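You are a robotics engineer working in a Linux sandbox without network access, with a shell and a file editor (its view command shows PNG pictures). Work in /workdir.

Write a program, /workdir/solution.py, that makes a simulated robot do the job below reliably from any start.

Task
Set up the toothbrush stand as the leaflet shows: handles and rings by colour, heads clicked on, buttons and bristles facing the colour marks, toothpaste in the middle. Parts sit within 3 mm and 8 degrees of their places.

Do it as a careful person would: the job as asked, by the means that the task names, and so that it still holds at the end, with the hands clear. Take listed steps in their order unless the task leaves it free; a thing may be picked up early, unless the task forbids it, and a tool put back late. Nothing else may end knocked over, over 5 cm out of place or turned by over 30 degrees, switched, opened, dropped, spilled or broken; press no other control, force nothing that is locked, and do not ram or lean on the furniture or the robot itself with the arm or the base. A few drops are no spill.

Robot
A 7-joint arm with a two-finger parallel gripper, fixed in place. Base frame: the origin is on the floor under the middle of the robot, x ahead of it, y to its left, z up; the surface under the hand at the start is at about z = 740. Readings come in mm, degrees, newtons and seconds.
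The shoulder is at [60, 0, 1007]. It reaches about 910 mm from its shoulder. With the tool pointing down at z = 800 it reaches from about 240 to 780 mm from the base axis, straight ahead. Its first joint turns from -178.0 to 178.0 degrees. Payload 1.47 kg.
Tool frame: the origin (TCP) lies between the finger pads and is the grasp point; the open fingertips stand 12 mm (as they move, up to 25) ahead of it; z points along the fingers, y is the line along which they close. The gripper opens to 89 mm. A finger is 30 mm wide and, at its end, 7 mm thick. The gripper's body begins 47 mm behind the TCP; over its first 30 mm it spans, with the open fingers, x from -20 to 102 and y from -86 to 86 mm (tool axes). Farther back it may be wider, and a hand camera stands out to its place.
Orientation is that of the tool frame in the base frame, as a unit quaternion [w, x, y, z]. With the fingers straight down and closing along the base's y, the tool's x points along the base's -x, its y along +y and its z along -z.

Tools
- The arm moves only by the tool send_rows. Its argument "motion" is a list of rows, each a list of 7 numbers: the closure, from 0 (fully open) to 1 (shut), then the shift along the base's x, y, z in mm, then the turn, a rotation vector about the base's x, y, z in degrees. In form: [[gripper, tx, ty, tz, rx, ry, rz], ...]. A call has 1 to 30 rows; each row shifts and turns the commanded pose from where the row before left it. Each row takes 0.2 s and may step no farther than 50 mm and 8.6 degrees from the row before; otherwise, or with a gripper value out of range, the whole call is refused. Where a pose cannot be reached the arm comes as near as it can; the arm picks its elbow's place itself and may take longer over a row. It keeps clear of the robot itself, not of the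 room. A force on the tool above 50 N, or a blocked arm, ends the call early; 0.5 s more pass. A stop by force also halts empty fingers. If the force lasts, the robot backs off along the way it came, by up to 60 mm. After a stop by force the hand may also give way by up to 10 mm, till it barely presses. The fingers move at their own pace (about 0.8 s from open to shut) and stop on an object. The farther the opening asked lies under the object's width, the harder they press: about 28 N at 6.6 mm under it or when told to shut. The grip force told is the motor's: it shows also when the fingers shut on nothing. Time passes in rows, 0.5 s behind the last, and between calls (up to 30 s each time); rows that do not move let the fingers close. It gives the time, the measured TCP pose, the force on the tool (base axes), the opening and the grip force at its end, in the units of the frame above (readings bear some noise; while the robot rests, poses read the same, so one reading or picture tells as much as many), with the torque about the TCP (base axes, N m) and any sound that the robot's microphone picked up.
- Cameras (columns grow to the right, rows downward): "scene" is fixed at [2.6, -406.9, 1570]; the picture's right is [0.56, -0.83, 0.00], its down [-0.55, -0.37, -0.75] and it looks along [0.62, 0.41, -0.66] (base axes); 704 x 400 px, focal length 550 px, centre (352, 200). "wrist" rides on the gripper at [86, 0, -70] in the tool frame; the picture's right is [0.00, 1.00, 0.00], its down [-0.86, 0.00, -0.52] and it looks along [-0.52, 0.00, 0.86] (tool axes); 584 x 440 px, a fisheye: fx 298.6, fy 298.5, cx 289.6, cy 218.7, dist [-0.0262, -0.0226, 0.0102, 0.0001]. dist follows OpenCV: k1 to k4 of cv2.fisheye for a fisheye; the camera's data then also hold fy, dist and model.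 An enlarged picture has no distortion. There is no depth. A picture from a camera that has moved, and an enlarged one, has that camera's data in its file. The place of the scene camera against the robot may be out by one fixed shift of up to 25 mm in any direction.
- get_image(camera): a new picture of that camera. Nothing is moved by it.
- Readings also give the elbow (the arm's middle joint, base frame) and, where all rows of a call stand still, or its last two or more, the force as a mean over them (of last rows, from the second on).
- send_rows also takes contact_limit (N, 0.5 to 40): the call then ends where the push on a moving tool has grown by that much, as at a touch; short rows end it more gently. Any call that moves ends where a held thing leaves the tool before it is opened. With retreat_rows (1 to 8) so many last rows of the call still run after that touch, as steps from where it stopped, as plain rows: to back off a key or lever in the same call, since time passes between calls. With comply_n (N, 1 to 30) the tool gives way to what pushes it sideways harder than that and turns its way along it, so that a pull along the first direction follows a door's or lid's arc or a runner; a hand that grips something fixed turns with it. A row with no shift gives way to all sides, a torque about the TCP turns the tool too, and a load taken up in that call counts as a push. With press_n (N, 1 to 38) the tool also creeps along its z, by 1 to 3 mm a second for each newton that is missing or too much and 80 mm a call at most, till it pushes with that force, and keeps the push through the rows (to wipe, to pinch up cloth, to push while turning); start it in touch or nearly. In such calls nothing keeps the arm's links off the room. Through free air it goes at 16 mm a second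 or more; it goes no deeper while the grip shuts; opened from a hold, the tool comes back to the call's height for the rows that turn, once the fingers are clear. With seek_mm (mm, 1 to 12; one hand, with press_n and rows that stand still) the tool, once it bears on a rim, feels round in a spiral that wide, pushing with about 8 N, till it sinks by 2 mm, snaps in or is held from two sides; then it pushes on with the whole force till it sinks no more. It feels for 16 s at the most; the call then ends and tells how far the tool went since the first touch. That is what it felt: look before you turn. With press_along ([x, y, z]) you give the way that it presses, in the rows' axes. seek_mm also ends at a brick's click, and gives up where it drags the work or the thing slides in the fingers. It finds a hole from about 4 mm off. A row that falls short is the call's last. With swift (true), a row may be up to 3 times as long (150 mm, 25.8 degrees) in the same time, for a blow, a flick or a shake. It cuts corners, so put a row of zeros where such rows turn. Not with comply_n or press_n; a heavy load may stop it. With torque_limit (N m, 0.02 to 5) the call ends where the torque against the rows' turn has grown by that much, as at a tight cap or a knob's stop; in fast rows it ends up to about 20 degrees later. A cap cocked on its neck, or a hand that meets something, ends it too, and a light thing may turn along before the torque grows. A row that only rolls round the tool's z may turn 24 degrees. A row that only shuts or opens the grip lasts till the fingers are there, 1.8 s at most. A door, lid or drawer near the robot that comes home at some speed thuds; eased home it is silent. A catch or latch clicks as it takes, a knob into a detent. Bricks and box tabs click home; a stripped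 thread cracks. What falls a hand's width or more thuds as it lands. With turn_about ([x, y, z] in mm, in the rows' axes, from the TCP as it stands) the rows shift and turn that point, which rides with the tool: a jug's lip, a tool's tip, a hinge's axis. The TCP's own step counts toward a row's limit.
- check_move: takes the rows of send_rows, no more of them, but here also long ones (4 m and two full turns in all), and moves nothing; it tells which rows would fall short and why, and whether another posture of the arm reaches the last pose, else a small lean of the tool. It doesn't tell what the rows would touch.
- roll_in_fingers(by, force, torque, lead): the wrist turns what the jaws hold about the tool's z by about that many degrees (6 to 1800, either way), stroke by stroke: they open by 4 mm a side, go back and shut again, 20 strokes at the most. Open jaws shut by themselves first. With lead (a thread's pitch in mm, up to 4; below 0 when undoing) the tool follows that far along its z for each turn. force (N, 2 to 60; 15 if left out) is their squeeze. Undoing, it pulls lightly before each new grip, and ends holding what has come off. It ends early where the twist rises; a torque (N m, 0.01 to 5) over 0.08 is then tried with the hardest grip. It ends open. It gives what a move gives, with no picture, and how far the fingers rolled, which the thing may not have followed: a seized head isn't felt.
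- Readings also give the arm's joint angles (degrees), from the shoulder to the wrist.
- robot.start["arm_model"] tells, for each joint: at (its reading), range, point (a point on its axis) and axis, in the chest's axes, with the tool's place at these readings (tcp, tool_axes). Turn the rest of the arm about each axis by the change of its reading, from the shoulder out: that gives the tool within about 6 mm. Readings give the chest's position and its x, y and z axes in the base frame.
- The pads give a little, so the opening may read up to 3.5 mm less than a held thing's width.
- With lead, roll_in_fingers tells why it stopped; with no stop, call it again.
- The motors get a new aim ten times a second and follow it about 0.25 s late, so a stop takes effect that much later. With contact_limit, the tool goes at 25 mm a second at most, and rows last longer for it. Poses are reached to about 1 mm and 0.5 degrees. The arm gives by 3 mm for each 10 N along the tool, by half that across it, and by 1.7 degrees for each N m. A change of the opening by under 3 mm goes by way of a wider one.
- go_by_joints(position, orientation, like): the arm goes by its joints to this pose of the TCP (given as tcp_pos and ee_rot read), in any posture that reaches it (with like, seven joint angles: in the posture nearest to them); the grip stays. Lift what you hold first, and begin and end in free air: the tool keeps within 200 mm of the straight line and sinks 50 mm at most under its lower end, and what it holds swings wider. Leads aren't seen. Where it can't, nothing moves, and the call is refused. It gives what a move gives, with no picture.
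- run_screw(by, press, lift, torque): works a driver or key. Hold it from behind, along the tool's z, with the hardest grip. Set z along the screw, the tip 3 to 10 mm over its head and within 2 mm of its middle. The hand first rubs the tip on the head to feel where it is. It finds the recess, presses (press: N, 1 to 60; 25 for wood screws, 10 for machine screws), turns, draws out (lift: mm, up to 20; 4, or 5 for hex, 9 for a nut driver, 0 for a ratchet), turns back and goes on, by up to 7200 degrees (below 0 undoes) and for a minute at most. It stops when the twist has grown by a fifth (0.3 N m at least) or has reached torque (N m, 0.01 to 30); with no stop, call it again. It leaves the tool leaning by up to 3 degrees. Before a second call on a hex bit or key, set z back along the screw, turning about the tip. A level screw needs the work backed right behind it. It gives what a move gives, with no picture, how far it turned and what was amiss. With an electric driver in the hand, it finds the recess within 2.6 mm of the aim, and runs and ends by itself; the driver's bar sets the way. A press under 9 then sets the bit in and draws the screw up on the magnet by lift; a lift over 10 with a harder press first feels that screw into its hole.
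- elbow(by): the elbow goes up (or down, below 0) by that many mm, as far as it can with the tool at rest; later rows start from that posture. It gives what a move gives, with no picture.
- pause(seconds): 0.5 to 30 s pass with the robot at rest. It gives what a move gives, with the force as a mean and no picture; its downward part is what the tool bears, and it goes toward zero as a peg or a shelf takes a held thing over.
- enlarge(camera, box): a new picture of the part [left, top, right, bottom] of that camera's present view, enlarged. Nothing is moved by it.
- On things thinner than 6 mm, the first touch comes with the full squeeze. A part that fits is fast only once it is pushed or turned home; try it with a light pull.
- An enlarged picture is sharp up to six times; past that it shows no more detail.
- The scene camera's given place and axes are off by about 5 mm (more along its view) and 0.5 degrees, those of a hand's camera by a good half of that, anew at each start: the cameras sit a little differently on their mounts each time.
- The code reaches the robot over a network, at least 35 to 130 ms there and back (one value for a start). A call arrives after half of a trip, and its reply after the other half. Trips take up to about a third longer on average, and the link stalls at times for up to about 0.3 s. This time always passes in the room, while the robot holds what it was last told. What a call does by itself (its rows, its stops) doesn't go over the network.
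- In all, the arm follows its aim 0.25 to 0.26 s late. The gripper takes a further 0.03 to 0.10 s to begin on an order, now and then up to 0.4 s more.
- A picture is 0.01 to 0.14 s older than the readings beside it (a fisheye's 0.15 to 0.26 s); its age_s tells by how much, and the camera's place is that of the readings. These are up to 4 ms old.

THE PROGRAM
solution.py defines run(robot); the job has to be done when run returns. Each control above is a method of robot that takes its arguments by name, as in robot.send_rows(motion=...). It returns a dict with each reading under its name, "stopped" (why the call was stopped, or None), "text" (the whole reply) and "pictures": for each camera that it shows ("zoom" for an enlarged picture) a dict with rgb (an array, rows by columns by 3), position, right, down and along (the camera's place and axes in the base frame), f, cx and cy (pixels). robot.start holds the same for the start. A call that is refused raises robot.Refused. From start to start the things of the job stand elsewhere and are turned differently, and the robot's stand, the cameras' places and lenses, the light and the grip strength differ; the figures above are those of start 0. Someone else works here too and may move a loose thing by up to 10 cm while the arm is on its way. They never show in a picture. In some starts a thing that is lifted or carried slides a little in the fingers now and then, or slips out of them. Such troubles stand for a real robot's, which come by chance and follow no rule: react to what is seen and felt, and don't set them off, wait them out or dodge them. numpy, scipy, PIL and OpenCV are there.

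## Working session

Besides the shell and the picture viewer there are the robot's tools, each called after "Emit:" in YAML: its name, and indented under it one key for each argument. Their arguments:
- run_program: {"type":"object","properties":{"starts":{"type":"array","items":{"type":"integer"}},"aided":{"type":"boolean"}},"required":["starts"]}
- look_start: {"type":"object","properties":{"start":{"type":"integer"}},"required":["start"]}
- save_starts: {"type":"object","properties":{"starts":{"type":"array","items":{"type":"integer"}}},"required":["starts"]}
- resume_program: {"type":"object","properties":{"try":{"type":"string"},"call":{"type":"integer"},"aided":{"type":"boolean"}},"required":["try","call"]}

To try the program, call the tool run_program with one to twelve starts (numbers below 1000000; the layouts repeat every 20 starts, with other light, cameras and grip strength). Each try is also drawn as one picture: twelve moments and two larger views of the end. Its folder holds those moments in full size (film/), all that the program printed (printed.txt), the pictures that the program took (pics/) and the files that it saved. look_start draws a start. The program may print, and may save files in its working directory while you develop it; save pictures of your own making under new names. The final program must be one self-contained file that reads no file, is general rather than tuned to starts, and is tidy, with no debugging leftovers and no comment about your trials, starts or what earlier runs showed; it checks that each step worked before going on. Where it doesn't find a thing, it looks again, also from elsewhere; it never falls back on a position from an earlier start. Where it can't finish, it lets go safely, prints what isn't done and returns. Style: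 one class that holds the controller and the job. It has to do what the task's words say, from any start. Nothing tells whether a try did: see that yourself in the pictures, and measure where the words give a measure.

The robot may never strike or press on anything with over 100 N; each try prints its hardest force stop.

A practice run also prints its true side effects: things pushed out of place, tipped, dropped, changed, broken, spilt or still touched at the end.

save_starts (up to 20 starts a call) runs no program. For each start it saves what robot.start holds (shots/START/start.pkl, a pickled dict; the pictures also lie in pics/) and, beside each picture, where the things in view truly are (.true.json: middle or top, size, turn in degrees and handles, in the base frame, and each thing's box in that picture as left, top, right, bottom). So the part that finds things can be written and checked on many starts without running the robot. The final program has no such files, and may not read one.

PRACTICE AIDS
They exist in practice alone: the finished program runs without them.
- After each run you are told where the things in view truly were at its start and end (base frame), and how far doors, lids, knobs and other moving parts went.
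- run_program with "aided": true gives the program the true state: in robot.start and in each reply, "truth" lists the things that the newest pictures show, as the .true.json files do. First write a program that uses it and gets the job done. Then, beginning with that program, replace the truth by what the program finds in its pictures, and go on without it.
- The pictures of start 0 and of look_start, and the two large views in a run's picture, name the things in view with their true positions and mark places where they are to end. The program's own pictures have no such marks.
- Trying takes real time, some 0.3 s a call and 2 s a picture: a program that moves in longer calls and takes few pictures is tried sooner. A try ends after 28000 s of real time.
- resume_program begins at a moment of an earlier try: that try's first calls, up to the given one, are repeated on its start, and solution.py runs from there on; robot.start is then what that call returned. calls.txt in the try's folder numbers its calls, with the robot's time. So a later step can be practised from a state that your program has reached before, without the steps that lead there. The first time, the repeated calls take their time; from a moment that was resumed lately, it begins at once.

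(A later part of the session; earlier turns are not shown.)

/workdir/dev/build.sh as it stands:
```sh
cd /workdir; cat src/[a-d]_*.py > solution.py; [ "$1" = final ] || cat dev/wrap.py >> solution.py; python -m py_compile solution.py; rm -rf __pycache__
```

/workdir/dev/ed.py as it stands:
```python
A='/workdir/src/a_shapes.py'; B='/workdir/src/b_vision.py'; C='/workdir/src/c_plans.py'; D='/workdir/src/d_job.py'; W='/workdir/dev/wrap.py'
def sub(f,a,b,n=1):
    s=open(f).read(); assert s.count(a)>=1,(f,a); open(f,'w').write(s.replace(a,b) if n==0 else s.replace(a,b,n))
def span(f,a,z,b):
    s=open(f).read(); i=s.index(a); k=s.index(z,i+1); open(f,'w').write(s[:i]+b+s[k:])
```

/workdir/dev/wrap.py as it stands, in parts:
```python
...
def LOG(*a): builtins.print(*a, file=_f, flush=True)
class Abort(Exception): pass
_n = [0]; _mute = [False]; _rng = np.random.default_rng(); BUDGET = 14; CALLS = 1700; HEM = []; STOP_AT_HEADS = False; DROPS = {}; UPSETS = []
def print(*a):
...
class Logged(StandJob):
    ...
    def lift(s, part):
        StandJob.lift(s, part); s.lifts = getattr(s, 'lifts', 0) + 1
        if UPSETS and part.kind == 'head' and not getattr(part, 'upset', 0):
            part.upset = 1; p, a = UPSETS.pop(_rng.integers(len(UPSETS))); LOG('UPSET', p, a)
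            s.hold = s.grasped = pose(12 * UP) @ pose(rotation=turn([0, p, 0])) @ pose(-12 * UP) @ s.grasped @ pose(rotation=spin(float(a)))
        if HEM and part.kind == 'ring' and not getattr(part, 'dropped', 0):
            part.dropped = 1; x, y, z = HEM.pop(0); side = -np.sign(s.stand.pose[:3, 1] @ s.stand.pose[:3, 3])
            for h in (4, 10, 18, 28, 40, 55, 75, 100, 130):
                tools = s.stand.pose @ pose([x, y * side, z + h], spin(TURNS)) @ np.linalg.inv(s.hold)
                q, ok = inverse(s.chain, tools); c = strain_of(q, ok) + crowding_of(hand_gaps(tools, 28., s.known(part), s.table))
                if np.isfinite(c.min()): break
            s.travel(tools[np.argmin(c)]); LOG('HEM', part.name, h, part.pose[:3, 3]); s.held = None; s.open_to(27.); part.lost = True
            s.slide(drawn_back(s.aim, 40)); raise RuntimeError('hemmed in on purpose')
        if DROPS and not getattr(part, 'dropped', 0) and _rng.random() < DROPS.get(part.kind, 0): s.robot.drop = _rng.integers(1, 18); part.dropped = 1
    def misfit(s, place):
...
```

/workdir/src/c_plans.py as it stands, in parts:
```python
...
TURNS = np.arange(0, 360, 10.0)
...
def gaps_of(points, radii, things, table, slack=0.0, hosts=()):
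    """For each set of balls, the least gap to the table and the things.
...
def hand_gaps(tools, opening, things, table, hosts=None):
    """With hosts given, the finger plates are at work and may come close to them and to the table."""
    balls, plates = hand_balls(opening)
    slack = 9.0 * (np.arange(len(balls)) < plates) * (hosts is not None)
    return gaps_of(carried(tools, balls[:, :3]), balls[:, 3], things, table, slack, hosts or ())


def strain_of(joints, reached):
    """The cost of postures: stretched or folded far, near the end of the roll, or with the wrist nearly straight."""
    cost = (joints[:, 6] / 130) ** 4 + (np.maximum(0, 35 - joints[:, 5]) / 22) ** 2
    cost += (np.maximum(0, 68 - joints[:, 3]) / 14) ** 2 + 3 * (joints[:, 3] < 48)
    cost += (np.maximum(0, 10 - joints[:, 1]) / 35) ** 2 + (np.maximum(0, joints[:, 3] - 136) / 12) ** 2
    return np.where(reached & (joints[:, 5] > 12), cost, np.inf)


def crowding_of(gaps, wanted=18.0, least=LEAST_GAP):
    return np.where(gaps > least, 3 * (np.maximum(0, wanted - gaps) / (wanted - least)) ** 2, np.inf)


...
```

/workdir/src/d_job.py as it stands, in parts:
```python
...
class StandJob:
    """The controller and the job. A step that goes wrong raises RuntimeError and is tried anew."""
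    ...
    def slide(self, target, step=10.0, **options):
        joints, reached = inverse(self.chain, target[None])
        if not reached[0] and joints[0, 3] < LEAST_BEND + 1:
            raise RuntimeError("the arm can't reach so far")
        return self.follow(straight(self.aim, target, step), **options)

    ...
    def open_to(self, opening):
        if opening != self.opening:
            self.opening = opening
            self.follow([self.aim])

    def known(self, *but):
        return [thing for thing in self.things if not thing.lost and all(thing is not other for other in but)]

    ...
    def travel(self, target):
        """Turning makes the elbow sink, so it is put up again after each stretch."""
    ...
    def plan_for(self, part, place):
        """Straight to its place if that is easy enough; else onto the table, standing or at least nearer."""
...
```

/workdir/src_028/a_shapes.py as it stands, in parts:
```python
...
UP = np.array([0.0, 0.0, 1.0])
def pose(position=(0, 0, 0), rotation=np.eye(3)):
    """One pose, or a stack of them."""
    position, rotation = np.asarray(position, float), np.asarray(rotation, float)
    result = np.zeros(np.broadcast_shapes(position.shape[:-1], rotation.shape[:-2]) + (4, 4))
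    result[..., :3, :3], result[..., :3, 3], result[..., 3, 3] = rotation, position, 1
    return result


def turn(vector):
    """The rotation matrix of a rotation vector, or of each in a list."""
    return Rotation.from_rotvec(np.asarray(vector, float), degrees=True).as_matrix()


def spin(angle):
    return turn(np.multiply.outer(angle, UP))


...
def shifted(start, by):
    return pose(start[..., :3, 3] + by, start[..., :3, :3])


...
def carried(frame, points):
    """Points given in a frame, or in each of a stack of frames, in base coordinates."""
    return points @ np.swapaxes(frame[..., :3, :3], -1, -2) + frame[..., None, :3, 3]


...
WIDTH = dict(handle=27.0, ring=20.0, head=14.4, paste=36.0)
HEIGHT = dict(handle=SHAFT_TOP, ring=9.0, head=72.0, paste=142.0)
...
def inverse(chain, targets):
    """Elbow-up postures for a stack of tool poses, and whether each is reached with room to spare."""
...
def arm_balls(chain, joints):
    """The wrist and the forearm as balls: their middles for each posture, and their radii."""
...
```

```bash
cd /workdir; sed -n 480,800p src/d_job.py
```

```text
                return
        raise RuntimeError(f"the {thing.name} is nowhere to be seen")

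    def glance(self):
        """Checks in a wide picture that the things in sight have stayed put; returns those that have not."""
        view = self.view_of(self.wide_picture())
        drawing, moved = draw(view, self.known()), []
        for thing in self.known(self.held):
            if thing.kind != "ring" and thing.host is None and length(middle_of(thing) - view.origin) < 650:
                score, seen = agreement(thing.shape, thing.pose[None], [view], [open_ground(view, thing, drawing)])
                if seen[0] > 0.6 and score[0] < 0:
                    moved.append(thing)
        return moved

    # ----------------------------------------------------------------------- getting to know the table

    def explore(self):
        """Finds the things in broad views, and calibrates the camera's mount on the stand."""
        views, doubtful = self.survey(SURVEYS[0]), []
        for thing in self.things:
            thing.lost = True
        for thing in self.things:
            if thing.kind != "head":
                guess, score = self.search(thing, views)
                thing.pose, thing.lost = (guess, False) if score > 0.1 else (None, True)
                if score < 0.35 and thing.kind in ("handle", "paste"):
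                    doubtful.append(thing)
        self.locate(self.stand)
        self.locate(self.rack)
        for head, x in zip(self.heads, PEGS):
            head.host, head.seat, head.lost = self.rack, [x, 0, RACK_TOP], False
            head.pose = self.rack.pose @ pose(head.seat)
        for thing in doubtful:
            self.attempt(self.locate, thing)

    def read_marks(self, views):
        """Finds out which colour each of the stand's sockets is marked with."""
        patches = carried(self.stand.pose, MARKS.mean(axis=1))[:, None] + circle(4, 0, 8)
        likes = sum(np.array([sampled(colour_map(view, colour), project(view, patches)).mean(axis=1)
                              for colour in COLOURS]).T for view in views)
        self.stand.colour = tuple(COLOURS[index] for index in linear_sum_assignment(-likes)[1])
        self.stand.shape = shape_of("stand", self.stand.colour)

    def calibrate(self, roam):
        """Fits the stand and the camera's mount to views from several sides. Tells whether the stand was there."""
        stand, views = self.stand, []
        outward = bearing(stand.pose[:3, 3] - SHOULDER_SPOT)
        for aside, slant, distance in STAND_VIEWS:
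            target = self.viewpoint(stand, outward + aside, slant, distance)
            if target is None:
                return False
            self.travel(target)
            views.append(self.close_view(carried(stand.pose, MARKS.reshape(-1, 3)), margin=26))
        if not self.measure(stand, views, roam):
            return False
        if not self.places:
            self.read_marks(views)
        before, views = stand.pose, views + self.overview
        for search, rise in ((10, 5), (3, 5), (3, FIXED)):
            if rise == FIXED and abs(stand.pose[2, 3] - TABLE_HEIGHT) < 3:
                stand.pose = pose([*stand.pose[:2, 3], TABLE_HEIGHT], stand.pose[:3, :3])
            freedom = 10, 10, rise, FIXED, FIXED, 3
            share = fit(stand, views, self.known(stand), freedom, search=search, mount=self.mount)
        found, stand.pose = stand.pose, before
        self.put(stand, found)
        for thing in self.known(stand):
            if thing.host is None and thing is not self.held:
                self.put(thing, shifted(thing.pose, UP * (found[2, 3] - self.table)))
        self.table, stand.lost = found[2, 3], share < 0.3
        return not stand.lost

    # ----------------------------------------------------------------------- planning

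    def effort(self, tools, part, gap, host):
        """The cost of gripping or releasing a part at each of the tool poses, with the ways there and back."""
        cost, wrists = np.full(len(tools), np.inf), drawn_back(tools, WRIST_BACK)[:, :3, 3]
        good = np.flatnonzero((wrists[:, 2] > self.table + 55) & (length(wrists - self.chain.points[1]) < 730)
                              & (hand_gaps(tools, WIDTH[part.kind] + gap, [], self.table, ()) > LEAST_GAP))
        things = self.known(part)
        hosts = [thing for thing in things if host and host.kind == "handle" and (thing is host or thing.host is host)]
        raised = shifted(tools, UP * (self.depth_in(part, host) + LIFT_GAP))
        cost[good], gaps = 0, np.full(len(tools), np.inf)
        for stop in (tools, drawn_back(tools, APPROACH[part.kind]), raised):
            if len(good):
                joints, reached = inverse(self.chain, stop[good])
                cost[good] = np.maximum(cost[good], strain_of(joints, reached))
                gaps[good] = np.minimum(gaps[good], gaps_of(*arm_balls(self.chain, joints), things, self.table) - 6)
                good = good[np.isfinite(cost[good]) & (gaps[good] > LEAST_GAP)]
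        for distance in APPROACH[part.kind] * np.array([0, 0.2, 0.45, 0.7, 1]):
            gaps[good] = np.minimum(gaps[good], hand_gaps(drawn_back(tools[good], distance), WIDTH[part.kind] + gap,
                                                          things, self.table, hosts))
        return cost + crowding_of(gaps)

    def plan(self, part, goals, costs, host, slant=0.0):
        """The cheapest grasp and goal with which a part can be both taken and set down, or None.

        With a slant the fingers come askew, and the part swings into line as they close.
        """
        grasps, grasp_costs = grasps_of(part)
        grasp_costs += self.effort(askew(part.pose @ grasps, slant), part, pick_gap(part, slant), part.host)
        tools = goals[:, None] @ grasps
        totals = grasp_costs + np.reshape(costs, (-1, 1)) + length(turn_between(tools.reshape(-1, 4, 4), np.tile(
            part.pose @ grasps, (len(goals), 1, 1)))).reshape(len(goals), -1) / 300
        queue, best = np.argsort(totals, axis=None)[:np.isfinite(totals).sum()], None
        for first in range(0, len(queue), 400):
            goal, grasp = np.unravel_index(queue[first:first + 400], totals.shape)
            if best and best.cost < totals[goal[0], grasp[0]] + 1:
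                break
            cost = totals[goal, grasp] + self.effort(tools[goal, grasp], part, RELEASE_GAP[part.kind], host)
            pick = np.argmin(cost)
            if cost[pick] < (best.cost if best else np.inf):
                best = SimpleNamespace(grasp=grasps[grasp[pick]], slant=slant, goal=goals[goal[pick]], host=host,
                                       cost=cost[pick])
        return best

    @staticmethod
    def depth_in(part, host):
        return DEPTH[part.kind] if host else 0.0

    def table_goals(self, part, rotation):
        """Poses of a part in an attitude, turned all ways on the roomiest spots of bare table, and their costs."""
        spots = np.array([spin(azimuth) @ [radius, 0, self.table] + SHOULDER_SPOT
                          for azimuth in range(-45, 46, 5) for radius in (400, 440, 480, 520)])
        cost = 3 * np.maximum(0, 60 - gaps_of(spots[:, None] + UP * 10, 60, self.known(part), -np.inf))
        cost += 0.2 * length(spots - part.pose[:3, 3]) + 0.3 * np.abs(length(spots[:, :2] - SHOULDER_SPOT[:2]) - 480)
        bare = np.minimum(*[wood_round(spots, radius, self.overview) for radius in (20, 45)])
        spots = spots[np.argsort(cost + 600 * np.maximum(0, 0.8 - bare))[:3]]
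        rotations, rise = spin(TURNS) @ rotation, (WIDTH if tilt_of(rotation) > 45 else HEIGHT)[part.kind] / 2
        feet = spots[:, None] + UP * rise - rotations[:, :, 2] * HEIGHT[part.kind] / 2
        goals = pose(feet, rotations).reshape(-1, 4, 4)
        gaps = gaps_of(carried(goals, part.shape.skin), 0, self.known(part), -np.inf)
        return goals, crowding_of(gaps, 30) + np.repeat(0.2 * np.arange(len(spots)), len(TURNS))

    def onward_costs(self, part, stops, grasps, costs):
        """For each pose on the table, the cost of going on from there with one of the best grasps, or by a detour."""
        best = np.argsort(costs)[:6]
        efforts = self.effort((stops[:, None] @ grasps[best]).reshape(-1, 4, 4), part, PICK_GAP[part.kind], None)
        return np.minimum((efforts.reshape(len(stops), -1) + costs[best]).min(axis=1), costs.min() + 8)

    def plan_to_stand(self, part, place):
        """Stands a part on the table, turned so that it is easy to bring to its place from there."""
        stops, costs = self.table_goals(part, np.eye(3))
        grasps, grasp_costs = grasps_of(part, standing=True)
        grasp_costs += self.effort(self.goal_of(place) @ grasps, part, RELEASE_GAP[part.kind], place.host)
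        costs += self.onward_costs(part, stops, grasps, grasp_costs) if part.faced else 1
        return self.plan(part, stops, costs + DETOUR * (1 + part.stops), None)

    def plan_to_shift(self, part):
        """Lays a lying part down where it is easy to stand up."""
        stops, costs = (each[::3] for each in self.table_goals(part, laid_down(-part.pose[2, :3])))
        grasps, grasp_costs = grasps_of(part)
        costs += self.onward_costs(part, stops, grasps, grasp_costs + np.maximum(0, 120 - tilt_of(grasps)) / 5)
        plans = (self.plan(part, stops, costs + 3 * DETOUR, None, slant) for slant in (0, 30, -30, 60, -60))
        return next(filter(None, plans), None)

    def plan_for(self, part, place):
        """Straight to its place if that is easy enough; else onto the table, standing or at least nearer."""
        goal = self.goal_of(place)
        if part.kind in ("ring", "paste"):
            plan = self.plan(part, goal @ pose(rotation=spin(TURNS)), 0 * TURNS, place.host)
        else:
            plan = None if lying(part) else self.plan(part, goal[None], 0, place.host)
        if not plan or plan.cost > DETOUR * (1 + part.stops) + 2.5:
            other = self.plan_to_stand(part, place)
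            plan = other if other and (not plan or other.cost < plan.cost) else plan
        return self.plan_to_shift(part) if not plan and lying(part) else plan

    def plan_to_drag(self, part):
        """Where to set the shut fingers, and the way to move them that gains a part the most room."""
        ways, others = circle(40, 0, 24), self.known(part)
        axis = carried(part.pose, np.outer([0, 0.5, 1] if lying(part) else [0.5], UP) * HEIGHT[part.kind]) + 9 * UP
        rooms = gaps_of(axis + np.multiply.outer([0, 0.15, 0.3, 0.6, 1], ways)[:, :, None], 0, others, -np.inf)
        gains = np.where(rooms.min(axis=0) > min(rooms[0, 0] - 1, WIDTH[part.kind]), rooms[1:].mean(axis=0), -np.inf)
        if lying(part):
            azimuths, leans, rolls = self.random.uniform(0, (360, 65, 360), (4000, 3)).T
            rotations = leaning(azimuths, leans) @ spin(rolls)
            ease = self.effort(tip_at(axis[1] + 12 * UP, rotations), part, -WIDTH[part.kind], None)
            tools, costs = pushes_at(part, rotations[np.argsort(ease)[:150]], ways, self.random)
        else:
            tools, costs = hooks_into(part)
        costs = costs - 0.3 * gains + self.effort(tools, part, -WIDTH[part.kind], None)[:, None]
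        tool, way = np.unravel_index(np.argsort(costs, axis=None)[:300], costs.shape)
        costs = costs[tool, way] + self.effort(shifted(tools[tool], ways[way]), part, -WIDTH[part.kind], None)
        if np.isinf(costs.min()):
            raise RuntimeError(f"the {part.name} can't be reached where it is")
        return tools[tool[np.argmin(costs)]], ways[way[np.argmin(costs)]]

    def easiest_head(self, place):
        """Of the heads that are left, the one that is easiest to bring to a place."""
        free = [head for head in self.heads if all(head is not other.part for other in self.places)]
        for head in free:
            if not head.lost and not head.faced:
                self.locate(head)
        plans = [None if head.lost else self.plan_for(head, place) for head in free]
        return free[np.argmin([plan.cost if plan else np.inf for plan in plans])]

    # ----------------------------------------------------------------------- handling

    def grip(self, part, plan):
        """Comes along the fingers after a last look, and closes them on a part."""
        width, planned = WIDTH[part.kind], part.pose
        self.open_to(min(width + pick_gap(part, plan.slant), FULL_OPENING))
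        self.travel(drawn_back(askew(planned @ plan.grasp, plan.slant), APPROACH[part.kind]))
        view = self.close_view(carried(planned, part.shape.corners))
        if not self.measure(part, [view], respin=False) or length(part.pose[:3, 3] - planned[:3, 3]) > 5:
            raise RuntimeError(f"the {part.name} is no longer where it was")
        target = askew(part.pose @ plan.grasp, plan.slant)
        self.slide(drawn_back(target, APPROACH[part.kind] - 5))
        touched = self.slide(target, step=5, contact_limit=5)
        if touched and length(self.tool[:3, 3] - target[:3, 3]) > (5 if lying(part) else 3):
            raise RuntimeError(f"the fingers met something on their way to the {part.name}")
        self.settle(target, 0.7)
        self.open_to(0.0)
        if not width - 9 < self.reading["opening"] < width + 2:
            raise RuntimeError(f"the fingers missed the {part.name}")
        self.held, self.least_opening = part, self.reading["opening"] - 0.3 * width
        self.hold = self.grasped = np.linalg.inv(plan.grasp)

    def lift(self, part):
        self.slide(shifted(self.aim, UP * (self.depth_in(part, part.host) + LIFT_GAP)), step=6)
        part.host = None

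    def measure_held(self, part, view):
        """Fits the held part, which may have slid, tipped or spun since it was gripped. Tells whether it is made out.

        Seen from above, the toothpaste shows too little of itself to improve on a sound grip.
        A head's spin is fixed once it clicks, so a change of it is believed only if it shows clearly.
        """
        gripped, pads = self.tool @ self.grasped, self.tool @ pose(12 * UP)
        best = 0.2, gripped
        for pitch, angle in HEAD_UPSETS if part.kind == "head" else [(0, 0)]:
            upset = pads @ pose(rotation=turn([0, pitch, 0])) @ np.linalg.inv(pads) @ gripped
            for drop in SLIDES[part.kind]:
                self.put(part, shifted(upset @ pose(rotation=spin(angle)), -UP * drop))
                share = self.measure(part, [view]) - 0.06 * (drop > 0)
                if share > best[0]:
                    best = share, part.pose
                if share > 0.55 and length(part.pose[:3, 3] - gripped[:3, 3]) < 2:
                    break
            if best[0] > 0.39:
                break
        share, found = best
        slid = share > 0.48 and abs(found[2, 3] - gripped[2, 3]) > 4
        self.put(part, found if part.kind != "paste" or share > 0.7 or slid else gripped)
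        share = self.measure(part, [view]) if part.kind == "head" else 1.0
        self.hold = np.linalg.inv(self.tool) @ part.pose
        return share > 0.5 * (abs(turn_between(gripped, part.pose)[2]) > 7)

    def sight_in_hand(self, part, goal, host):
        """Measures the held part and a handle below it; returns the goal as it then stands.

        On the table, any spin will do.
        """
        points = np.r_[carried(part.pose, part.shape.corners), carried(goal, circle(14, -15, 8))]
        view = self.close_view(points, margin=8)
        if not self.measure_held(part, view) and host:
            raise RuntimeError(f"the {part.name} can't be made out between the fingers")
        if not host:
            return goal @ pose(rotation=spin(bearing((np.linalg.inv(goal) @ part.pose)[:3, 0])))
        if host.kind != "handle":
            return goal
        seat = np.linalg.inv(host.pose) @ goal
        if not self.measure(host, [view], respin=False):
            raise RuntimeError(f"the {host.name} isn't where it was")
        return pose((host.pose @ seat)[:3, 3], goal[:3, :3])

    def line_up(self, part, goal, host, offset):
        """Brings the held part to an offset from its goal, till a look shows it there. Returns the goal."""
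        for look in range(4):
            goal = self.sight_in_hand(part, goal, host)
            release = goal @ np.linalg.inv(self.hold)
            target, swing = shifted(release, offset), length(turn_between(release, self.aim))
            if swing > 5 and np.isinf(self.effort(release[None], part, RELEASE_GAP[part.kind], host)[0]):
                raise RuntimeError(f"the {part.name} sits too far askew in the fingers")
            near = length(target[:3, 3] - self.aim[:3, 3]) < 1.5 and swing < 2
            if self.slide(target, step=5, rests=1, contact_limit=4):
                self.slide(shifted(self.aim, UP * LIFT_GAP), step=5, rests=2)
                continue
            self.settle(target)
            if near or look > 1 or not host:
                return goal
        raise RuntimeError(f"the {part.name} meets something on its way")

    def set_down(self, part, goal, host):
        """Lowers the held part onto its host or the table by feel; tries beside the spot where it is blocked."""
        depth, entered = self.depth_in(part, host), ENTERED[part.kind] if host else 8
        self.travel(shifted(goal @ np.linalg.inv(self.hold), UP * (depth + LIFT_GAP)))
        for attempt in range(7):
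            nudge = spin(140.0 * attempt) @ [(1 + 0.25 * attempt) * (attempt > 1), 0, 0]
            goal = self.line_up(part, goal, host, nudge + UP * (depth + 4))
            home = self.aim[2, 3] - depth - 4
            self.slide(shifted(self.aim, -UP * (depth + 18)), step=2, contact_limit=4)
            if self.tool[2, 3] - home < entered:
                break
            self.slide(shifted(self.aim, UP * (home + depth + LIFT_GAP - self.aim[2, 3])), step=5, rests=2)
        else:
            raise RuntimeError(f"the {part.name} won't go in")
        part.host, part.seat = host, (np.linalg.inv(host.pose) @ goal)[:3, 3] if host else None
        if part.kind == "head" and host:
            self.click(part, home)
        self.put(part, goal)

    def click(self, head, home):
        """Presses a head down its shaft, to where the tool is at a given height, till it is heard to snap."""
        head.seat, snaps = LOOSE_SEAT, self.snaps
        for force in (17, 28):
            self.slide(shifted(self.aim, UP * (home - 1.3 * force - self.aim[2, 3])), step=1.5, contact_limit=force)
            if self.snaps > snaps:
                head.seat = 0, 0, NECK_TOP
                return
        raise RuntimeError("the head didn't click")

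    def drag_clear(self, part):
        """Frees a part that is too hemmed in to be gripped: a flat ring is hooked and drawn, a lying part pushed."""
        tool, way = self.plan_to_drag(part)
        start = tool if lying(part) else shifted(tool, 8 * UP)
        self.open_to(0.0)
        self.travel(drawn_back(start, APPROACH[part.kind]))
        if self.slide(start, step=5, contact_limit=5):
            raise RuntimeError(f"the fingers met something on their way to the {part.name}")
        self.settle(start, 0.7)
```

```bash
cd /workdir; sed -n 800,1000p src/d_job.py; cat src/c_plans.py
```

```text
        self.settle(start, 0.7)
        if not lying(part):
            self.slide(shifted(start, -13 * UP), step=1.2, contact_limit=2.5)
        self.slide(shifted(self.aim, way), step=3, contact_limit=8)
        part.pose, part.lost = shifted(part.pose, (self.tool - start)[:3, 3] * [1, 1, 0]), lying(part)
        self.slide(drawn_back(self.aim, APPROACH[part.kind]) if lying(part) else shifted(self.aim, UP * LIFT_GAP), 6)

    def let_go(self, part):
        self.held = None
        self.open_to(WIDTH[part.kind] + RELEASE_GAP[part.kind])
        self.slide(drawn_back(self.aim, APPROACH[part.kind]), step=8)

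    # ----------------------------------------------------------------------- the steps

    def lay_out(self):
        """The places of the parts, step by step as in the leaflet, the farthest of each step first."""
        sockets = sorted(zip(SOCKETS, self.stand.colour),
                         key=lambda each: -length((self.stand.pose @ [each[0], 0, 0, 1])[:2] - SHOULDER_SPOT[:2]))
        for x, colour in sockets:
            handle = self.handles[colour]
            socket = new_place("handle", colour, handle, self.stand, [x, 0, SOCKET_FLOOR])
            neck = new_place("ring", colour, self.rings[colour], handle, [0, 0, SHOULDER], after=socket)
            self.places += [socket, neck, new_place("head", colour, None, handle, [0, 0, NECK_TOP], after=neck)]
        self.places.append(new_place("paste", "middle", self.paste, self.stand, [0, 0, SOCKET_FLOOR]))

    def skew(self, part):
        """A clicked head turns with its handle, so the angle between the two is shared: this is a part's half."""
        for head in filter(clicked, self.heads):
            half = bearing((np.linalg.inv(head.host.pose) @ head.pose)[:3, 0]) / 2
            if part is head or part is head.host:
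                return half if part is head else -half
        return 0.0

    def goal_of(self, place):
        """On the host's seat and along its axis, with the front toward the marks."""
        frame = axis_frame(place.host.pose[:3, 2], self.stand.pose[:3, 1])
        return pose((place.host.pose @ pose(place.seat))[:3, 3], frame @ spin(self.skew(place.part)))

    def misfit(self, place):
        """How far a place's part is off: sideways, in height, in tilt and in spin."""
        offset = np.linalg.inv(self.goal_of(place)) @ place.part.pose
        turning = (abs(bearing(offset[:3, 0])) + min(abs(self.skew(place.part)), 3)) * (place.kind in FRONTED)
        return np.array([length(offset[:2, 3]), abs(offset[2, 3]), tilt_of(offset), turning])

    def check(self, place):
        """Looks at a place's part, wherever it is, and notes whether it sits right."""
        place.done = False
        self.locate(place.part)
        if np.all(self.misfit(place) < TOLERANCES[place.kind]) and (place.kind != "head" or clicked(place.part)):
            place.done, place.part.host, place.part.seat = True, place.host, place.seat

    def ready(self, place):
        """Whether the parts under a place sit right, by all that has been seen of them."""
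        under = place.after
        return not under or under.done and under.part.host is under.host and self.ready(under)

    def twist(self, part, goal):
        """Turns a gripped part in its seat. A clicked head takes its handle along; a loose one is clicked on."""
        target, angle = goal @ np.linalg.inv(self.hold), turn_between(part.pose, goal)[2]
        self.slide(shifted(target, UP * (self.aim[2, 3] - target[2, 3])), step=6)
        if clicked(part):
            part.host.pose = part.host.pose @ pose(rotation=spin(angle))
        elif part.kind == "head":
            self.click(part, target[2, 3])

    def fill(self, place):
        """Works on a place till its part is seen to sit right."""
        if self.held:
            self.recover()
        if place.tries > 1:
            self.locate(place.host)
        if place.kind == "head" and not (place.part and place.part.host is place.host):
            place.part = None
            place.part = self.easiest_head(place)
        part = place.part
        for _ in range(5):
            self.unwind(80)
            if place.kind == "head" and not clicked(part):
                self.check(place.after.after)
            self.check(place)
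            if place.done:
                return
            for thing in self.glance():
                self.locate(thing)
            if not self.ready(place):
                raise RuntimeError(f"the {place.host.name} isn't ready for its {place.kind}")
            plan = self.plan_for(part, place)
            if not plan and not part.host and (lying(part) or part.kind == "ring"):
                self.drag_clear(part)
                continue
            if not plan:
                raise RuntimeError(f"the {part.name} can't be gripped where it is")
            seated = part.kind in FRONTED and part.host is place.host and self.misfit(place)[0] < 9
            self.grip(part, plan)
            if seated:
                self.twist(part, self.goal_of(place))
            else:
                self.lift(part)
                self.set_down(part, plan.goal, plan.host)
                part.stops = 0 if plan.host else part.stops + 1
            self.let_go(part)
        raise RuntimeError(f"the {part.name} still doesn't sit right")

    def put_aside(self, part):
        """Lowers the held part over bare table till it touches, however it hangs in the fingers."""
        options = [self.table_goals(part, rotation) for rotation in (np.eye(3), laid_down(self.hold[2, :3]))]
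        goals, costs = (np.concatenate(each) for each in zip(*options))
        tools = goals @ np.linalg.inv(self.hold)
        costs += self.effort(tools, part, RELEASE_GAP[part.kind], None) + length(turn_between(tools, self.aim)) / 100
        self.travel(shifted(tools[np.argmin(costs)], UP * 40))
        self.slide(shifted(self.aim, -UP * 70), step=3, contact_limit=4)
        self.put(part, goals[np.argmin(costs)])
        part.faced = False

    def recover(self):
        """After a setback: leaves what is held in its seat or puts it on the table, and draws the hand back."""
        part = self.held
        if part and not part.host:
            self.put_aside(part)
        if part:
            self.let_go(part)
        else:
            self.open_to(self.opening or self.reading["opening"] + 18)
            if self.aim[2, 3] < self.table + 280:
                self.back_off()
        self.unwind(45)

    def back_off(self):
        """Moves the empty hand away along the fingers or, if that is out of reach or less clear, upward."""
        back, inward = -self.aim[:3, 2], unit((SHOULDER_SPOT - self.aim[:3, 3]) * [1, 1, 0])
        ends = shifted(self.aim, 50 * unit(np.array([back, back + inward, UP, UP + inward, back * [1, 1, 0]])))
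        _, reached = inverse(self.chain, ends)
        gaps = np.array([hand_gaps(straight(self.aim, end, 8), self.opening, self.known(), self.table).mean()
                         for end in ends]) + [5, 0, 0, 0, 0]
        if reached.any():
            self.slide(ends[np.argmax(np.where(reached, gaps, -np.inf))])

    def unwind(self, allowed):
        if self.drift() > allowed:
            self.take_posture(pose([500, 0, self.table + 360], leaning(0.0, 22.0)))

    def attempt(self, step, *arguments):
        """Runs a step, and makes things safe if it fails. Tells whether it went through."""
        for action in (lambda: step(*arguments), self.recover, self.recover, self.recover):
            try:
                action()
                return action != self.recover
            except (RuntimeError, ValueError, self.robot.Refused) as setback:
                print(f"Setback: {setback}.")
        return False

    def set_up(self):
        """Goes through the leaflet's steps; within a step, what fails is taken up again after the rest."""
        while True:
            for place in self.places:
                place.done = place.done and place.part.host is place.host and self.ready(place)
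            waiting = [place for place in self.places if not place.done and place.tries < 7 and self.ready(place)]
            if not waiting:
                return
            place = min(waiting, key=lambda each: (STEPS.index(each.kind), each.tries // 3))
            place.tries += 1
            if not self.attempt(self.fill, place) and place.kind == "head" and place.part and place.part.lost:
                self.attempt(self.locate, place.part)

    def work(self):
        """Sets the stand up, and looks at all parts once more, since a later step may disturb an earlier one."""
        if not any(self.attempt(self.explore) for _ in range(3)):
            print("Not done: the stand and the rack were not found, so nothing was set up.")
            return
        self.lay_out()
        for _ in range(3):
            self.set_up()
            finished = [place for place in self.places if place.done]
            for place in finished:
                self.attempt(self.check, place)
            if all(place.done for place in finished):
                break
        self.attempt(self.withdraw)
        undone = [f"{place.colour} {place.kind}" for place in self.places
                  if not place.done or abs(self.skew(place.part)) > 6]
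        print("Not done: " + ", ".join(undone) + "." if undone else "The stand is set up.")

    def withdraw(self):
        if self.held:
            self.recover()
        target = self.viewpoint(self.stand, bearing(self.stand.pose[:3, 3]), 30, 420)
        if target is not None:
            self.travel(target)


def run(robot):
    StandJob(robot).work()
# --------------------------------------------------------------------------- grasps and clearances

# Ways to grip a standing part: the fingers' lean from its axis, how far above its foot their lowest
# corner is, how far its axis lies ahead of that corner, and a cost.
STANDING_GRIPS = dict(handle=((30, 100, 7, 0), (18, 100, 10.5, 0.1), (45, 100, 2, 0.2), (60, 100, -3, 0.8)),
                      ring=((15, 2, 8, 0), (25, 2, 4, 0.1), (35, 2, 1.7, 0.4), (45, 2, 0, 1.2),
                            (55, 3, -1, 2.5), (63, 3.5, -1, 3.5)),
                      head=((20, 2.5, 5.6, 0), (30, 2.5, 2.7, 0.1), (40, 2.5, 0.8, 0.3), (50, 2.5, -0.5, 1.2)),
                      paste=((30, 88, 7, 0.5), (45, 84, 2, 0), (60, 84, -3, 0.1), (75, 84, -8, 0.5)))
# For a lying part: how far past its axis the fingers may reach, and where along it their corner may be.
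LYING_DEPTHS = dict(handle=(11.5, 7), ring=(8, 5), head=(5, 3.5), paste=(14, 8))
LYING_STATIONS = dict(handle=(40, 88, 10), ring=(1.5,), head=(2.5,), paste=(60, 95, 20))
# How deep a part goes onto or into its host, and over how much of that it is a close fit.
DEPTH = dict(handle=30.0, ring=SHAFT_TOP - SHOULDER, head=SHAFT_TOP - NECK_TOP, paste=26.0)
ENTERED = dict(handle=18.0, ring=4.5, head=13.5, paste=18.0)
# Where a head rests on its handle till it is clicked on.
LOOSE_SEAT = (0, 0, NECK_TOP + 6)
# How far a held part may have slid down in the fingers.
SLIDES = dict(handle=(0, 4, 8, 12, 16), ring=(0, 3), head=(0, 3, 6, 9), paste=(0, 4, 8, 12, 16))
# How a held head may have tipped between the pads and spun about its axis.
HEAD_UPSETS = [(pitch, angle) for angle in (0, -20, 20) for pitch in (0, -5, 5)]
# What a seated part may be seen to be off by: sideways, in height, in tilt and in spin.
TOLERANCES = dict(handle=(3, 2.5, 5, 5), ring=(2.5, 4, 5, 5), head=(2.5, 2.5, 5, 5), paste=(3.5, 2.5, 5, 5))
APPROACH = dict(handle=80.0, ring=50.0, head=85.0, paste=80.0)
# By how much the open fingers are wider than a part; at a head they have to pass its bristles.
PICK_GAP = dict(handle=14.0, ring=14.0, head=18.0, paste=14.0)
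RELEASE_GAP = dict(handle=10.0, ring=10.0, head=18.0, paste=10.0)
LEAST_GAP, LIFT_GAP, TRAVEL_GAP = 3.5, 15.0, 28.0
# What it costs to set a part down on the table and take it up anew.
DETOUR = 4.0
TURNS = np.arange(0, 360, 10.0)
# A head's foot has eight flats; gripped anywhere else, it spins in the fingers.
HEAD_FLATS = np.arange(22.5, 360, 45)


def lying(part):
    return tilt_of(part.pose) > 45


def axis_frame(axis, side):
    """Axes with a given z, and y as near to a given direction as that allows."""
    across = unit(np.cross(side, axis))
    return np.c_[across, np.cross(axis, across), axis]


def laid_down(downward):
    """The rotation of a part that lies with a given direction of its own facing down."""
    return turn([0, 90, 0]) @ spin(-bearing(downward))


def pitched(part, angle, swing):
    """A lying part's pose with one end or the other raised, and swung round about its middle."""
    rotation, middle = spin(swing) @ turn(angle * unit(np.cross(UP, part.pose[:3, 2]))), middle_of(part)
    rise = HEIGHT[part.kind] / 2 * abs(np.sin(np.radians(angle)))
    return pose(middle + rise * UP - rotation @ middle, rotation) @ part.pose


def clicked(part):
    """Whether a part is a head that has snapped down onto a handle's neck."""
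    return part.kind == "head" and bool(part.host) and part.host.kind == "handle" and part.seat[2] < NECK_TOP + 1


def righted(ring):
    """Of a ring's two alike poses, the one whose top faces up or, on its edge, away from the robot."""
    upward = UP if abs(ring[2, 2]) > 0.7 else ring[:3, 3] * [1, 1, 0]
    return ring if ring[:3, 2] @ upward > 0 else ring @ pose(UP * HEIGHT["ring"], turn([180, 0, 0]))


def grasps_of(part, standing=False):
    """Tool poses in the part's own frame, and their costs: for the part as it rests, or once it stands."""
    standing = standing or not lying(part)
    if not standing:
        leans = range(78, 120, 10) if part.kind == "ring" else range(45, 140, 15)
        grips = [(lean, low, 2 * FINGER_HALF_WIDTH * max(0, np.cos(np.radians(lean))) - depth,
                  abs(lean - 60) / 80 + 0.3 * far + 0.8 * shallow)
                 for lean in leans for far, low in enumerate(LYING_STATIONS[part.kind])
                 for shallow, depth in enumerate(LYING_DEPTHS[part.kind])]
        azimuths = bearing(-part.pose[2, :3]) + np.array([0, -12, 12, -30, 30])
    else:
        grips, azimuths = STANDING_GRIPS[part.kind], HEAD_FLATS if part.kind == "head" else TURNS
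    azimuth, lean, low, ahead, cost = np.array([(azimuth, *grip) for grip in grips for azimuth in azimuths]).T
    rotations = leaning(azimuth, lean)
    corners = np.einsum("nij,nj->ni", spin(azimuth), np.c_[-ahead, 0 * low, low])
    tip = finger_joints(WIDTH[part.kind])[0][1]
    grasps = pose(corners - rotations @ [-FINGER_HALF_WIDTH, 0, tip], rotations)
    if standing:
        return grasps, cost
    cost = cost + np.abs(azimuth - azimuths[0]) / 20
    return np.concatenate([grasps, grasps @ pose(rotation=spin(180.0))]), np.r_[cost, cost + 0.5]


def shut_tips():
    """A close grid of points through the ends of the shut fingers, in the tool frame."""
    tip = finger_joints(0.0)[0][1]
    return np.r_[block(np.linspace(-15, 15, 7), (-7.5, -2.5, 2.5, 7.5), tip - np.array([0, 5, 10, 17, 25])),
                 block((-9, -3, 3, 9), (-14.5, 14.5), tip - np.array([8, 13, 19, 27]))]


def tip_at(spots, rotations):
    """Tool poses that put the lowest corner of the shut fingers at given spots."""
    tips = carried(pose(rotation=rotations), shut_tips())
    return pose(spots - tips[np.arange(len(tips)), tips[..., 2].argmin(axis=1)], rotations)


def hooks_into(ring):
    """Tool poses with one corner of the shut fingers in a ring that lies flat, and their costs."""
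    rotations = np.concatenate([leaning(TURNS, lean + 0 * TURNS) @ spin(roll)
                                for lean in (20, 35, 50, 60) for roll in (40.0, -40.0, 140.0, -140.0)])
    return tip_at(ring.pose[:3, 3] + 6 * UP, rotations), np.abs(tilt_of(rotations) - 138)[:, None] / 10


def pushes_at(part, rotations, ways, random, count=30000):
    """Tool poses with the shut fingers just clear of a lying part, and the cost of pushing it each way from them.

    A good push meets the part squarely and near its foot, where it is to be gripped.
    """
    radius, height = WIDTH[part.kind] / 2, HEIGHT[part.kind]
    stations = np.clip(random.uniform(-0.5, 1.2, count), 0, 1)
    spots = carried(part.pose, np.outer(stations * height, UP)) - UP * (radius - 2.5)
    spots[:, :2] += (radius + 25) * random.uniform(-1, 1, (count, 2))
    tools = tip_at(spots, random.choice(rotations, count))
    tips = carried(tools, shut_tips())
    kept = np.abs(distance_to(part, tips).min(axis=1) - 3.5) < 1
    bites = -np.transpose([distance_to(part, tips[kept] + 10 * way).min(axis=1) for way in unit(ways)])
    return tools[kept], np.where(bites > 2, np.maximum(0, 4.5 - bites), np.inf) + 4 * stations[kept, None]


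def drawn_back(tools, distance):
    return shifted(tools, -distance * tools[..., :3, 2])


def askew(tools, angle):
    """Tool poses turned about the vertical through the fingertips."""
    return drawn_back(pose(drawn_back(tools, -20)[..., :3, 3], spin(angle) @ tools[..., :3, :3]), 20)


def pick_gap(part, slant):
    return PICK_GAP[part.kind] + 0.75 * abs(slant)


def gaps_of(points, radii, things, table, slack=0.0, hosts=()):
    """For each set of balls, the least gap to the table and the things.

    The slack is added where a ball may come close: to the table, the stand, the rack and the hosts.
    """
    radii, slack = (np.broadcast_to(each, points.shape[:-1]) for each in (radii, slack))
    gaps = np.minimum(points[..., 2] - table - radii + slack, 60)
    for thing in things:
        near = length(points - middle_of(thing)) - radii < thing.shape.reach + 60
        if near.any():
            apart = distance_to(thing, points[near]) - radii[near]
            if thing.shape.boxes or any(thing is host for host in hosts):
                apart += np.clip(4 * apart, 0, slack[near])
            gaps[near] = np.minimum(gaps[near], apart)
    return gaps.min(axis=-1)


def hand_gaps(tools, opening, things, table, hosts=None):
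    """With hosts given, the finger plates are at work and may come close to them and to the table."""
    balls, plates = hand_balls(opening)
    slack = 9.0 * (np.arange(len(balls)) < plates) * (hosts is not None)
    return gaps_of(carried(tools, balls[:, :3]), balls[:, 3], things, table, slack, hosts or ())


def strain_of(joints, reached):
    """The cost of postures: stretched or folded far, near the end of the roll, or with the wrist nearly straight."""
    cost = (joints[:, 6] / 130) ** 4 + (np.maximum(0, 35 - joints[:, 5]) / 22) ** 2
    cost += (np.maximum(0, 68 - joints[:, 3]) / 14) ** 2 + 3 * (joints[:, 3] < 48)
    cost += (np.maximum(0, 10 - joints[:, 1]) / 35) ** 2 + (np.maximum(0, joints[:, 3] - 136) / 12) ** 2
    return np.where(reached & (joints[:, 5] > 12), cost, np.inf)


def crowding_of(gaps, wanted=18.0, least=LEAST_GAP):
    return np.where(gaps > least, 3 * (np.maximum(0, wanted - gaps) / (wanted - least)) ** 2, np.inf)


def paced(path, gaps):
    """Picks one pose a row from a fine path: slow near things and at both ends."""
    steps = length(np.diff(path[:, :3, 3], axis=0))
    turns = length(turn_between(path[:-1], path[1:]))
    done = np.cumsum(steps + 4 * turns)
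    speeds = np.minimum(5 + 0.7 * np.maximum(gaps[1:], 0), np.sqrt(50 + 22 * np.minimum(done, done[-1] - done)))
    times = np.r_[0, np.cumsum(np.maximum(steps, 6 * turns) / np.minimum(speeds, 45) + 1e-9)]
    marks = np.interp(np.linspace(0, times[-1], int(times[-1]) + 2)[1:], times, np.arange(len(path)))
    lower = np.minimum(marks.astype(int), len(path) - 2)
    return np.concatenate([between(path[index], path[index + 1], [mark - index]) for index, mark in zip(lower, marks)])


def straight(first, second, step):
    """Poses from the first (left out) to the second, at most a step apart."""
    span = max(length(second[:3, 3] - first[:3, 3]), 6 * length(turn_between(first, second)))
    return between(first, second, np.linspace(0, 1, int(span / step) + 2)[1:])
```

```bash
cd /workdir; python - <<'E'
exec(open('/workdir/dev/ed.py').read())
sub(W,"HEM = []; STOP","HEM = [(52, 31, 22)]; LAY = dict(head=3); STOP")
sub(W,"BUDGET = 14; CALLS = 1700","BUDGET = 22; CALLS = 2400")
sub(W,"        if DROPS and not",'''        s.lay = getattr(s, 'lay', None) or dict(LAY, x=0)
        if s.lay.get(part.kind) and not getattr(part, 'dropped', 0):
            part.dropped = 1; s.lay[part.kind] -= 1; kind = part.kind; near = -np.sign(s.stand.pose[:3, 1] @ s.stand.pose[:3, 3]); place = [p for p in s.places if p.part is part][0]; pick = None
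            for trial in range(14):
                side = near * _rng.choice([1, 1, -1]); ang = _rng.choice([0, 8, -8, 15, -15, 30, -30, 50, -50, 80]) + _rng.choice([0, 180]); x = _rng.uniform(-130, 130)
                R = spin(float(ang)) @ turn([0, 90, 0]); P = pose([x, 0, WIDTH[kind] / 2] - R[:, 2] * HEIGHT[kind] / 2, R)
                ys = carried(P, part.shape.corners)[:, 1] * side; P = s.stand.pose @ shifted(P, [0, side * (45 + 1 - ys.min()), 0])
                if gaps_of(carried(P, part.shape.skin), 0, s.known(part, s.stand), -np.inf) < 2: continue
                for h in (3, 8, 14, 22, 32):
                    tools = shifted(P, h * UP) @ pose(rotation=spin(TURNS)) @ np.linalg.inv(s.hold)
                    q, ok = inverse(s.chain, tools); c = strain_of(q, ok) + crowding_of(hand_gaps(tools, WIDTH[kind] + 6, s.known(part), s.table, ())) + crowding_of(gaps_of(*arm_balls(s.chain, q), s.known(part), s.table))
                    if np.isfinite(c.min()): break
                else: continue
                keep = part.pose; part.pose = P; easy = StandJob.plan_for(s, part, place); part.pose = keep
                if pick is None or not easy: pick = tools[np.argmin(c)], h, side * near, ang, x, bool(easy)
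                if not easy: break
            if pick:
                s.travel(shifted(pick[0], 25 * UP)); s.slide(pick[0], 5, contact_limit=4); LOG('LAY', part.name, pick[1:], part.pose[:3, 3]); s.held = None; s.open_to(WIDTH[kind] + 6.); part.lost = True
                s.slide(shifted(s.aim, 40 * UP), 5); raise RuntimeError('laid down on purpose')
        if DROPS and not''')
E
sh dev/build.sh; grep -v '^   \.' runs/030_start124/log.txt | tail -60 | cut -c1-200 | head -40
```

```text
grep: runs/030_start124/log.txt: No such file or directory
```

Emit:
run_program:
  starts: [4,27,12,15]
  aided: true

```text
start 4: the program ran to its end; ended at 1038 s after 657 calls; force stops 0; side effects: none; picture: runs/032_start4/film.png
truly, at the start (base frame, mm): toothbrush stand middle [651.0, -54.0, 766.0], turned -18.0 degrees; toothpaste dispenser middle [537.0, -211.0, 811.0], turned 137.0 degrees; red toothbrush handle middle [723.0, 113.0, 824.0], turned -56.0 degrees; red ring middle [484.0, -422.0, 744.0], turned -101.0 degrees; teal toothbrush handle middle [524.0, 94.0, 824.0], turned -129.0 degrees; teal ring middle [735.0, -318.0, 744.0], turned 69.0 degrees; purple toothbrush handle middle [846.0, 195.0, 824.0], turned -139.0 degrees; purple ring middle [432.0, -316.0, 744.0], turned -26.0 degrees; orange toothbrush handle middle [712.0, 177.0, 824.0], turned -58.0 degrees; orange ring middle [602.0, -237.0, 744.0], turned 91.0 degrees; brush head middle [618.0, -330.0, 786.0], turned -86.0 degrees; brush head middle [621.0, -376.0, 786.0], turned -86.0 degrees; brush head middle [623.0, -422.0, 786.0], turned -86.0 degrees; brush head middle [626.0, -468.0, 786.0], turned -86.0 degrees
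truly, at the end (base frame, mm): toothbrush stand middle [651.0, -54.0, 766.0], turned -18.0 degrees; toothpaste dispenser middle [652.0, -54.0, 833.0], turned -179.0 degrees; red toothbrush handle middle [530.0, -14.0, 846.0], turned -20.0 degrees; red ring middle [530.0, -14.0, 906.0], turned -78.0 degrees; teal toothbrush handle middle [589.0, -34.0, 846.0], turned -17.0 degrees; teal ring middle [589.0, -34.0, 906.0], turned 66.0 degrees; purple toothbrush handle middle [714.0, -74.0, 846.0], turned -18.0 degrees; purple ring middle [714.0, -74.0, 906.0], turned -31.0 degrees; orange toothbrush handle middle [773.0, -94.0, 846.0], turned -15.0 degrees; orange ring middle [774.0, -93.0, 906.0], turned 41.0 degrees; brush head middle [773.0, -95.0, 947.0], turned -18.0 degrees; brush head middle [713.0, -75.0, 947.0], turned -19.0 degrees; brush head middle [588.0, -35.0, 947.0], turned -18.0 degrees; brush head middle [529.0, -16.0, 947.0], turned -19.0 degrees; brush head rack middle [625.0, -397.0, 751.0], turned -87.0 degrees
Setback: hemmed in on purpose.
The stand is set up.

start 27: the program ran to its end; ended at 1623 s after 1006 calls; force stops 0; side effects: none; picture: runs/032_start27/film.png
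truly, at the start (base frame, mm): toothbrush stand middle [679.0, 72.0, 766.0], turned 177.0 degrees; toothpaste dispenser middle [804.0, -104.0, 811.0], turned 71.0 degrees; red toothbrush handle middle [546.0, 350.0, 824.0], turned -56.0 degrees; red ring middle [544.0, -299.0, 744.0], turned 15.0 degrees; teal toothbrush handle middle [566.0, 276.0, 824.0], turned -82.0 degrees; teal ring middle [566.0, -155.0, 744.0], turned -157.0 degrees; purple toothbrush handle middle [604.0, 336.0, 824.0], turned -107.0 degrees; purple ring middle [595.0, -215.0, 744.0], turned 111.0 degrees; orange toothbrush handle middle [767.0, 224.0, 824.0], turned -56.0 degrees; orange ring middle [523.0, -58.0, 744.0], turned -173.0 degrees; brush head middle [659.0, -92.0, 786.0], turned -72.0 degrees; brush head middle [673.0, -136.0, 786.0], turned -72.0 degrees; brush head middle [687.0, -179.0, 786.0], turned -72.0 degrees; brush head middle [702.0, -223.0, 786.0], turned -72.0 degrees; brush head rack middle [682.0, -157.0, 751.0], turned -72.0 degrees
truly, at the end (base frame, mm): toothbrush stand middle [679.0, 72.0, 766.0], turned 177.0 degrees; toothpaste dispenser middle [679.0, 72.0, 833.0], turned 126.0 degrees; red toothbrush handle middle [807.0, 66.0, 846.0], turned 176.0 degrees; red ring middle [808.0, 66.0, 906.0], turned 84.0 degrees; teal toothbrush handle middle [746.0, 69.0, 846.0], turned 178.0 degrees; teal ring middle [746.0, 69.0, 906.0], turned -160.0 degrees; purple toothbrush handle middle [614.0, 76.0, 846.0], turned 177.0 degrees; purple ring middle [614.0, 75.0, 906.0], turned 113.0 degrees; orange toothbrush handle middle [552.0, 78.0, 846.0], turned 178.0 degrees; orange ring middle [552.0, 78.0, 906.0], turned -169.0 degrees; brush head middle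 [808.0, 67.0, 947.0], turned 178.0 degrees; brush head middle [613.0, 77.0, 947.0], turned -179.0 degrees; brush head middle [746.0, 70.0, 947.0], turned 177.0 degrees; brush head middle [552.0, 80.0, 947.0], turned 177.0 degrees; brush head rack middle [682.0, -156.0, 751.0], turned -72.0 degrees
Setback: hemmed in on purpose.
Setback: laid down on purpose.
Setback: the fingers met something on their way to the head.
Setback: the fingers met something on their way to the head.
Setback: the head slipped out of the fingers.
The stand is set up.

start 12: the program ran to its end; ended at 1350 s after 847 calls; force stops 0; side effects: none; picture: runs/032_start12/film.png
truly, at the start (base frame, mm): toothbrush stand middle [661.0, 3.0, 766.0], turned 179.0 degrees; toothpaste dispenser middle [770.0, -297.0, 811.0], turned 86.0 degrees; red toothbrush handle middle [733.0, 136.0, 824.0], turned -63.0 degrees; red ring middle [583.0, -437.0, 744.0], turned -41.0 degrees; teal toothbrush handle middle [551.0, 185.0, 824.0], turned -90.0 degrees; teal ring middle [551.0, -289.0, 744.0], turned -43.0 degrees; purple toothbrush handle middle [701.0, 225.0, 824.0], turned -126.0 degrees; purple ring middle [588.0, -247.0, 744.0], turned 164.0 degrees; orange toothbrush handle middle [631.0, 163.0, 824.0], turned -112.0 degrees; orange ring middle [659.0, -133.0, 744.0], turned -117.0 degrees; brush head middle [649.0, -281.0, 786.0], turned -70.0 degrees; brush head middle [665.0, -324.0, 786.0], turned -70.0 degrees; brush head middle [681.0, -367.0, 786.0], turned -70.0 degrees; brush head middle [697.0, -410.0, 786.0], turned -70.0 degrees
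truly, at the end (base frame, mm): toothbrush stand middle [661.0, 3.0, 766.0], turned 179.0 degrees; toothpaste dispenser middle [660.0, 3.0, 833.0], turned 59.0 degrees; red toothbrush handle middle [788.0, 2.0, 846.0], turned 178.0 degrees; red ring middle [787.0, 2.0, 906.0], turned -158.0 degrees; teal toothbrush handle middle [727.0, 1.0, 846.0], turned 179.0 degrees; teal ring middle [726.0, 2.0, 906.0], turned -40.0 degrees; purple toothbrush handle middle [596.0, 4.0, 846.0], turned 179.0 degrees; purple ring middle [595.0, 3.0, 906.0], turned 164.0 degrees; orange toothbrush handle middle [533.0, 4.0, 846.0], turned -179.0 degrees; orange ring middle [533.0, 4.0, 906.0], turned -120.0 degrees; brush head middle [788.0, 3.0, 947.0], turned 179.0 degrees; brush head middle [727.0, 3.0, 947.0], turned 180.0 degrees; brush head middle [595.0, 5.0, 947.0], turned -180.0 degrees; brush head middle [533.0, 6.0, 947.0], turned -180.0 degrees
Setback: hemmed in on purpose.
Setback: the head slipped out of the fingers.
Setback: the head slipped out of the fingers.
The stand is set up.

start 15: the program ran to its end; ended at 1020 s after 673 calls; force stops 0; side effects: none; picture: runs/032_start15/film.png
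truly, at the start (base frame, mm): toothbrush stand middle [727.0, -7.0, 766.0], turned -12.0 degrees; toothpaste dispenser middle [496.0, -399.0, 811.0], turned 74.0 degrees; red toothbrush handle middle [725.0, 238.0, 824.0], turned -65.0 degrees; red ring middle [475.0, -239.0, 744.0], turned 160.0 degrees; teal toothbrush handle middle [503.0, 141.0, 824.0], turned -141.0 degrees; teal ring middle [481.0, -19.0, 744.0], turned 155.0 degrees; purple toothbrush handle middle [854.0, 299.0, 824.0], turned -127.0 degrees; purple ring middle [506.0, -193.0, 744.0], turned -76.0 degrees; orange toothbrush handle middle [609.0, 227.0, 824.0], turned -101.0 degrees; orange ring middle [579.0, -128.0, 744.0], turned -127.0 degrees; brush head middle [729.0, -171.0, 786.0], turned -118.0 degrees; brush head middle [707.0, -211.0, 786.0], turned -118.0 degrees; brush head middle [686.0, -252.0, 786.0], turned -118.0 degrees; brush head middle [665.0, -293.0, 786.0], turned -118.0 degrees
truly, at the end (base frame, mm): toothbrush stand middle [727.0, -6.0, 766.0], turned -12.0 degrees; toothpaste dispenser middle [728.0, -6.0, 833.0], turned 146.0 degrees; red toothbrush handle middle [602.0, 21.0, 846.0], turned -12.0 degrees; red ring middle [601.0, 20.0, 906.0], turned 158.0 degrees; teal toothbrush handle middle [663.0, 8.0, 846.0], turned -11.0 degrees; teal ring middle [662.0, 8.0, 906.0], turned 128.0 degrees; purple toothbrush handle middle [792.0, -20.0, 846.0], turned -10.0 degrees; purple ring middle [792.0, -20.0, 906.0], turned -91.0 degrees; orange toothbrush handle middle [852.0, -33.0, 846.0], turned -12.0 degrees; orange ring middle [852.0, -34.0, 906.0], turned -127.0 degrees; brush head middle [852.0, -35.0, 947.0], turned -12.0 degrees; brush head middle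 [791.0, -22.0, 947.0], turned -12.0 degrees; brush head middle [662.0, 6.0, 947.0], turned -12.0 degrees; brush head middle [601.0, 19.0, 947.0], turned -13.0 degrees; brush head rack middle [700.0, -233.0, 751.0], turned -118.0 degrees
Setback: hemmed in on purpose.
The stand is set up.
```

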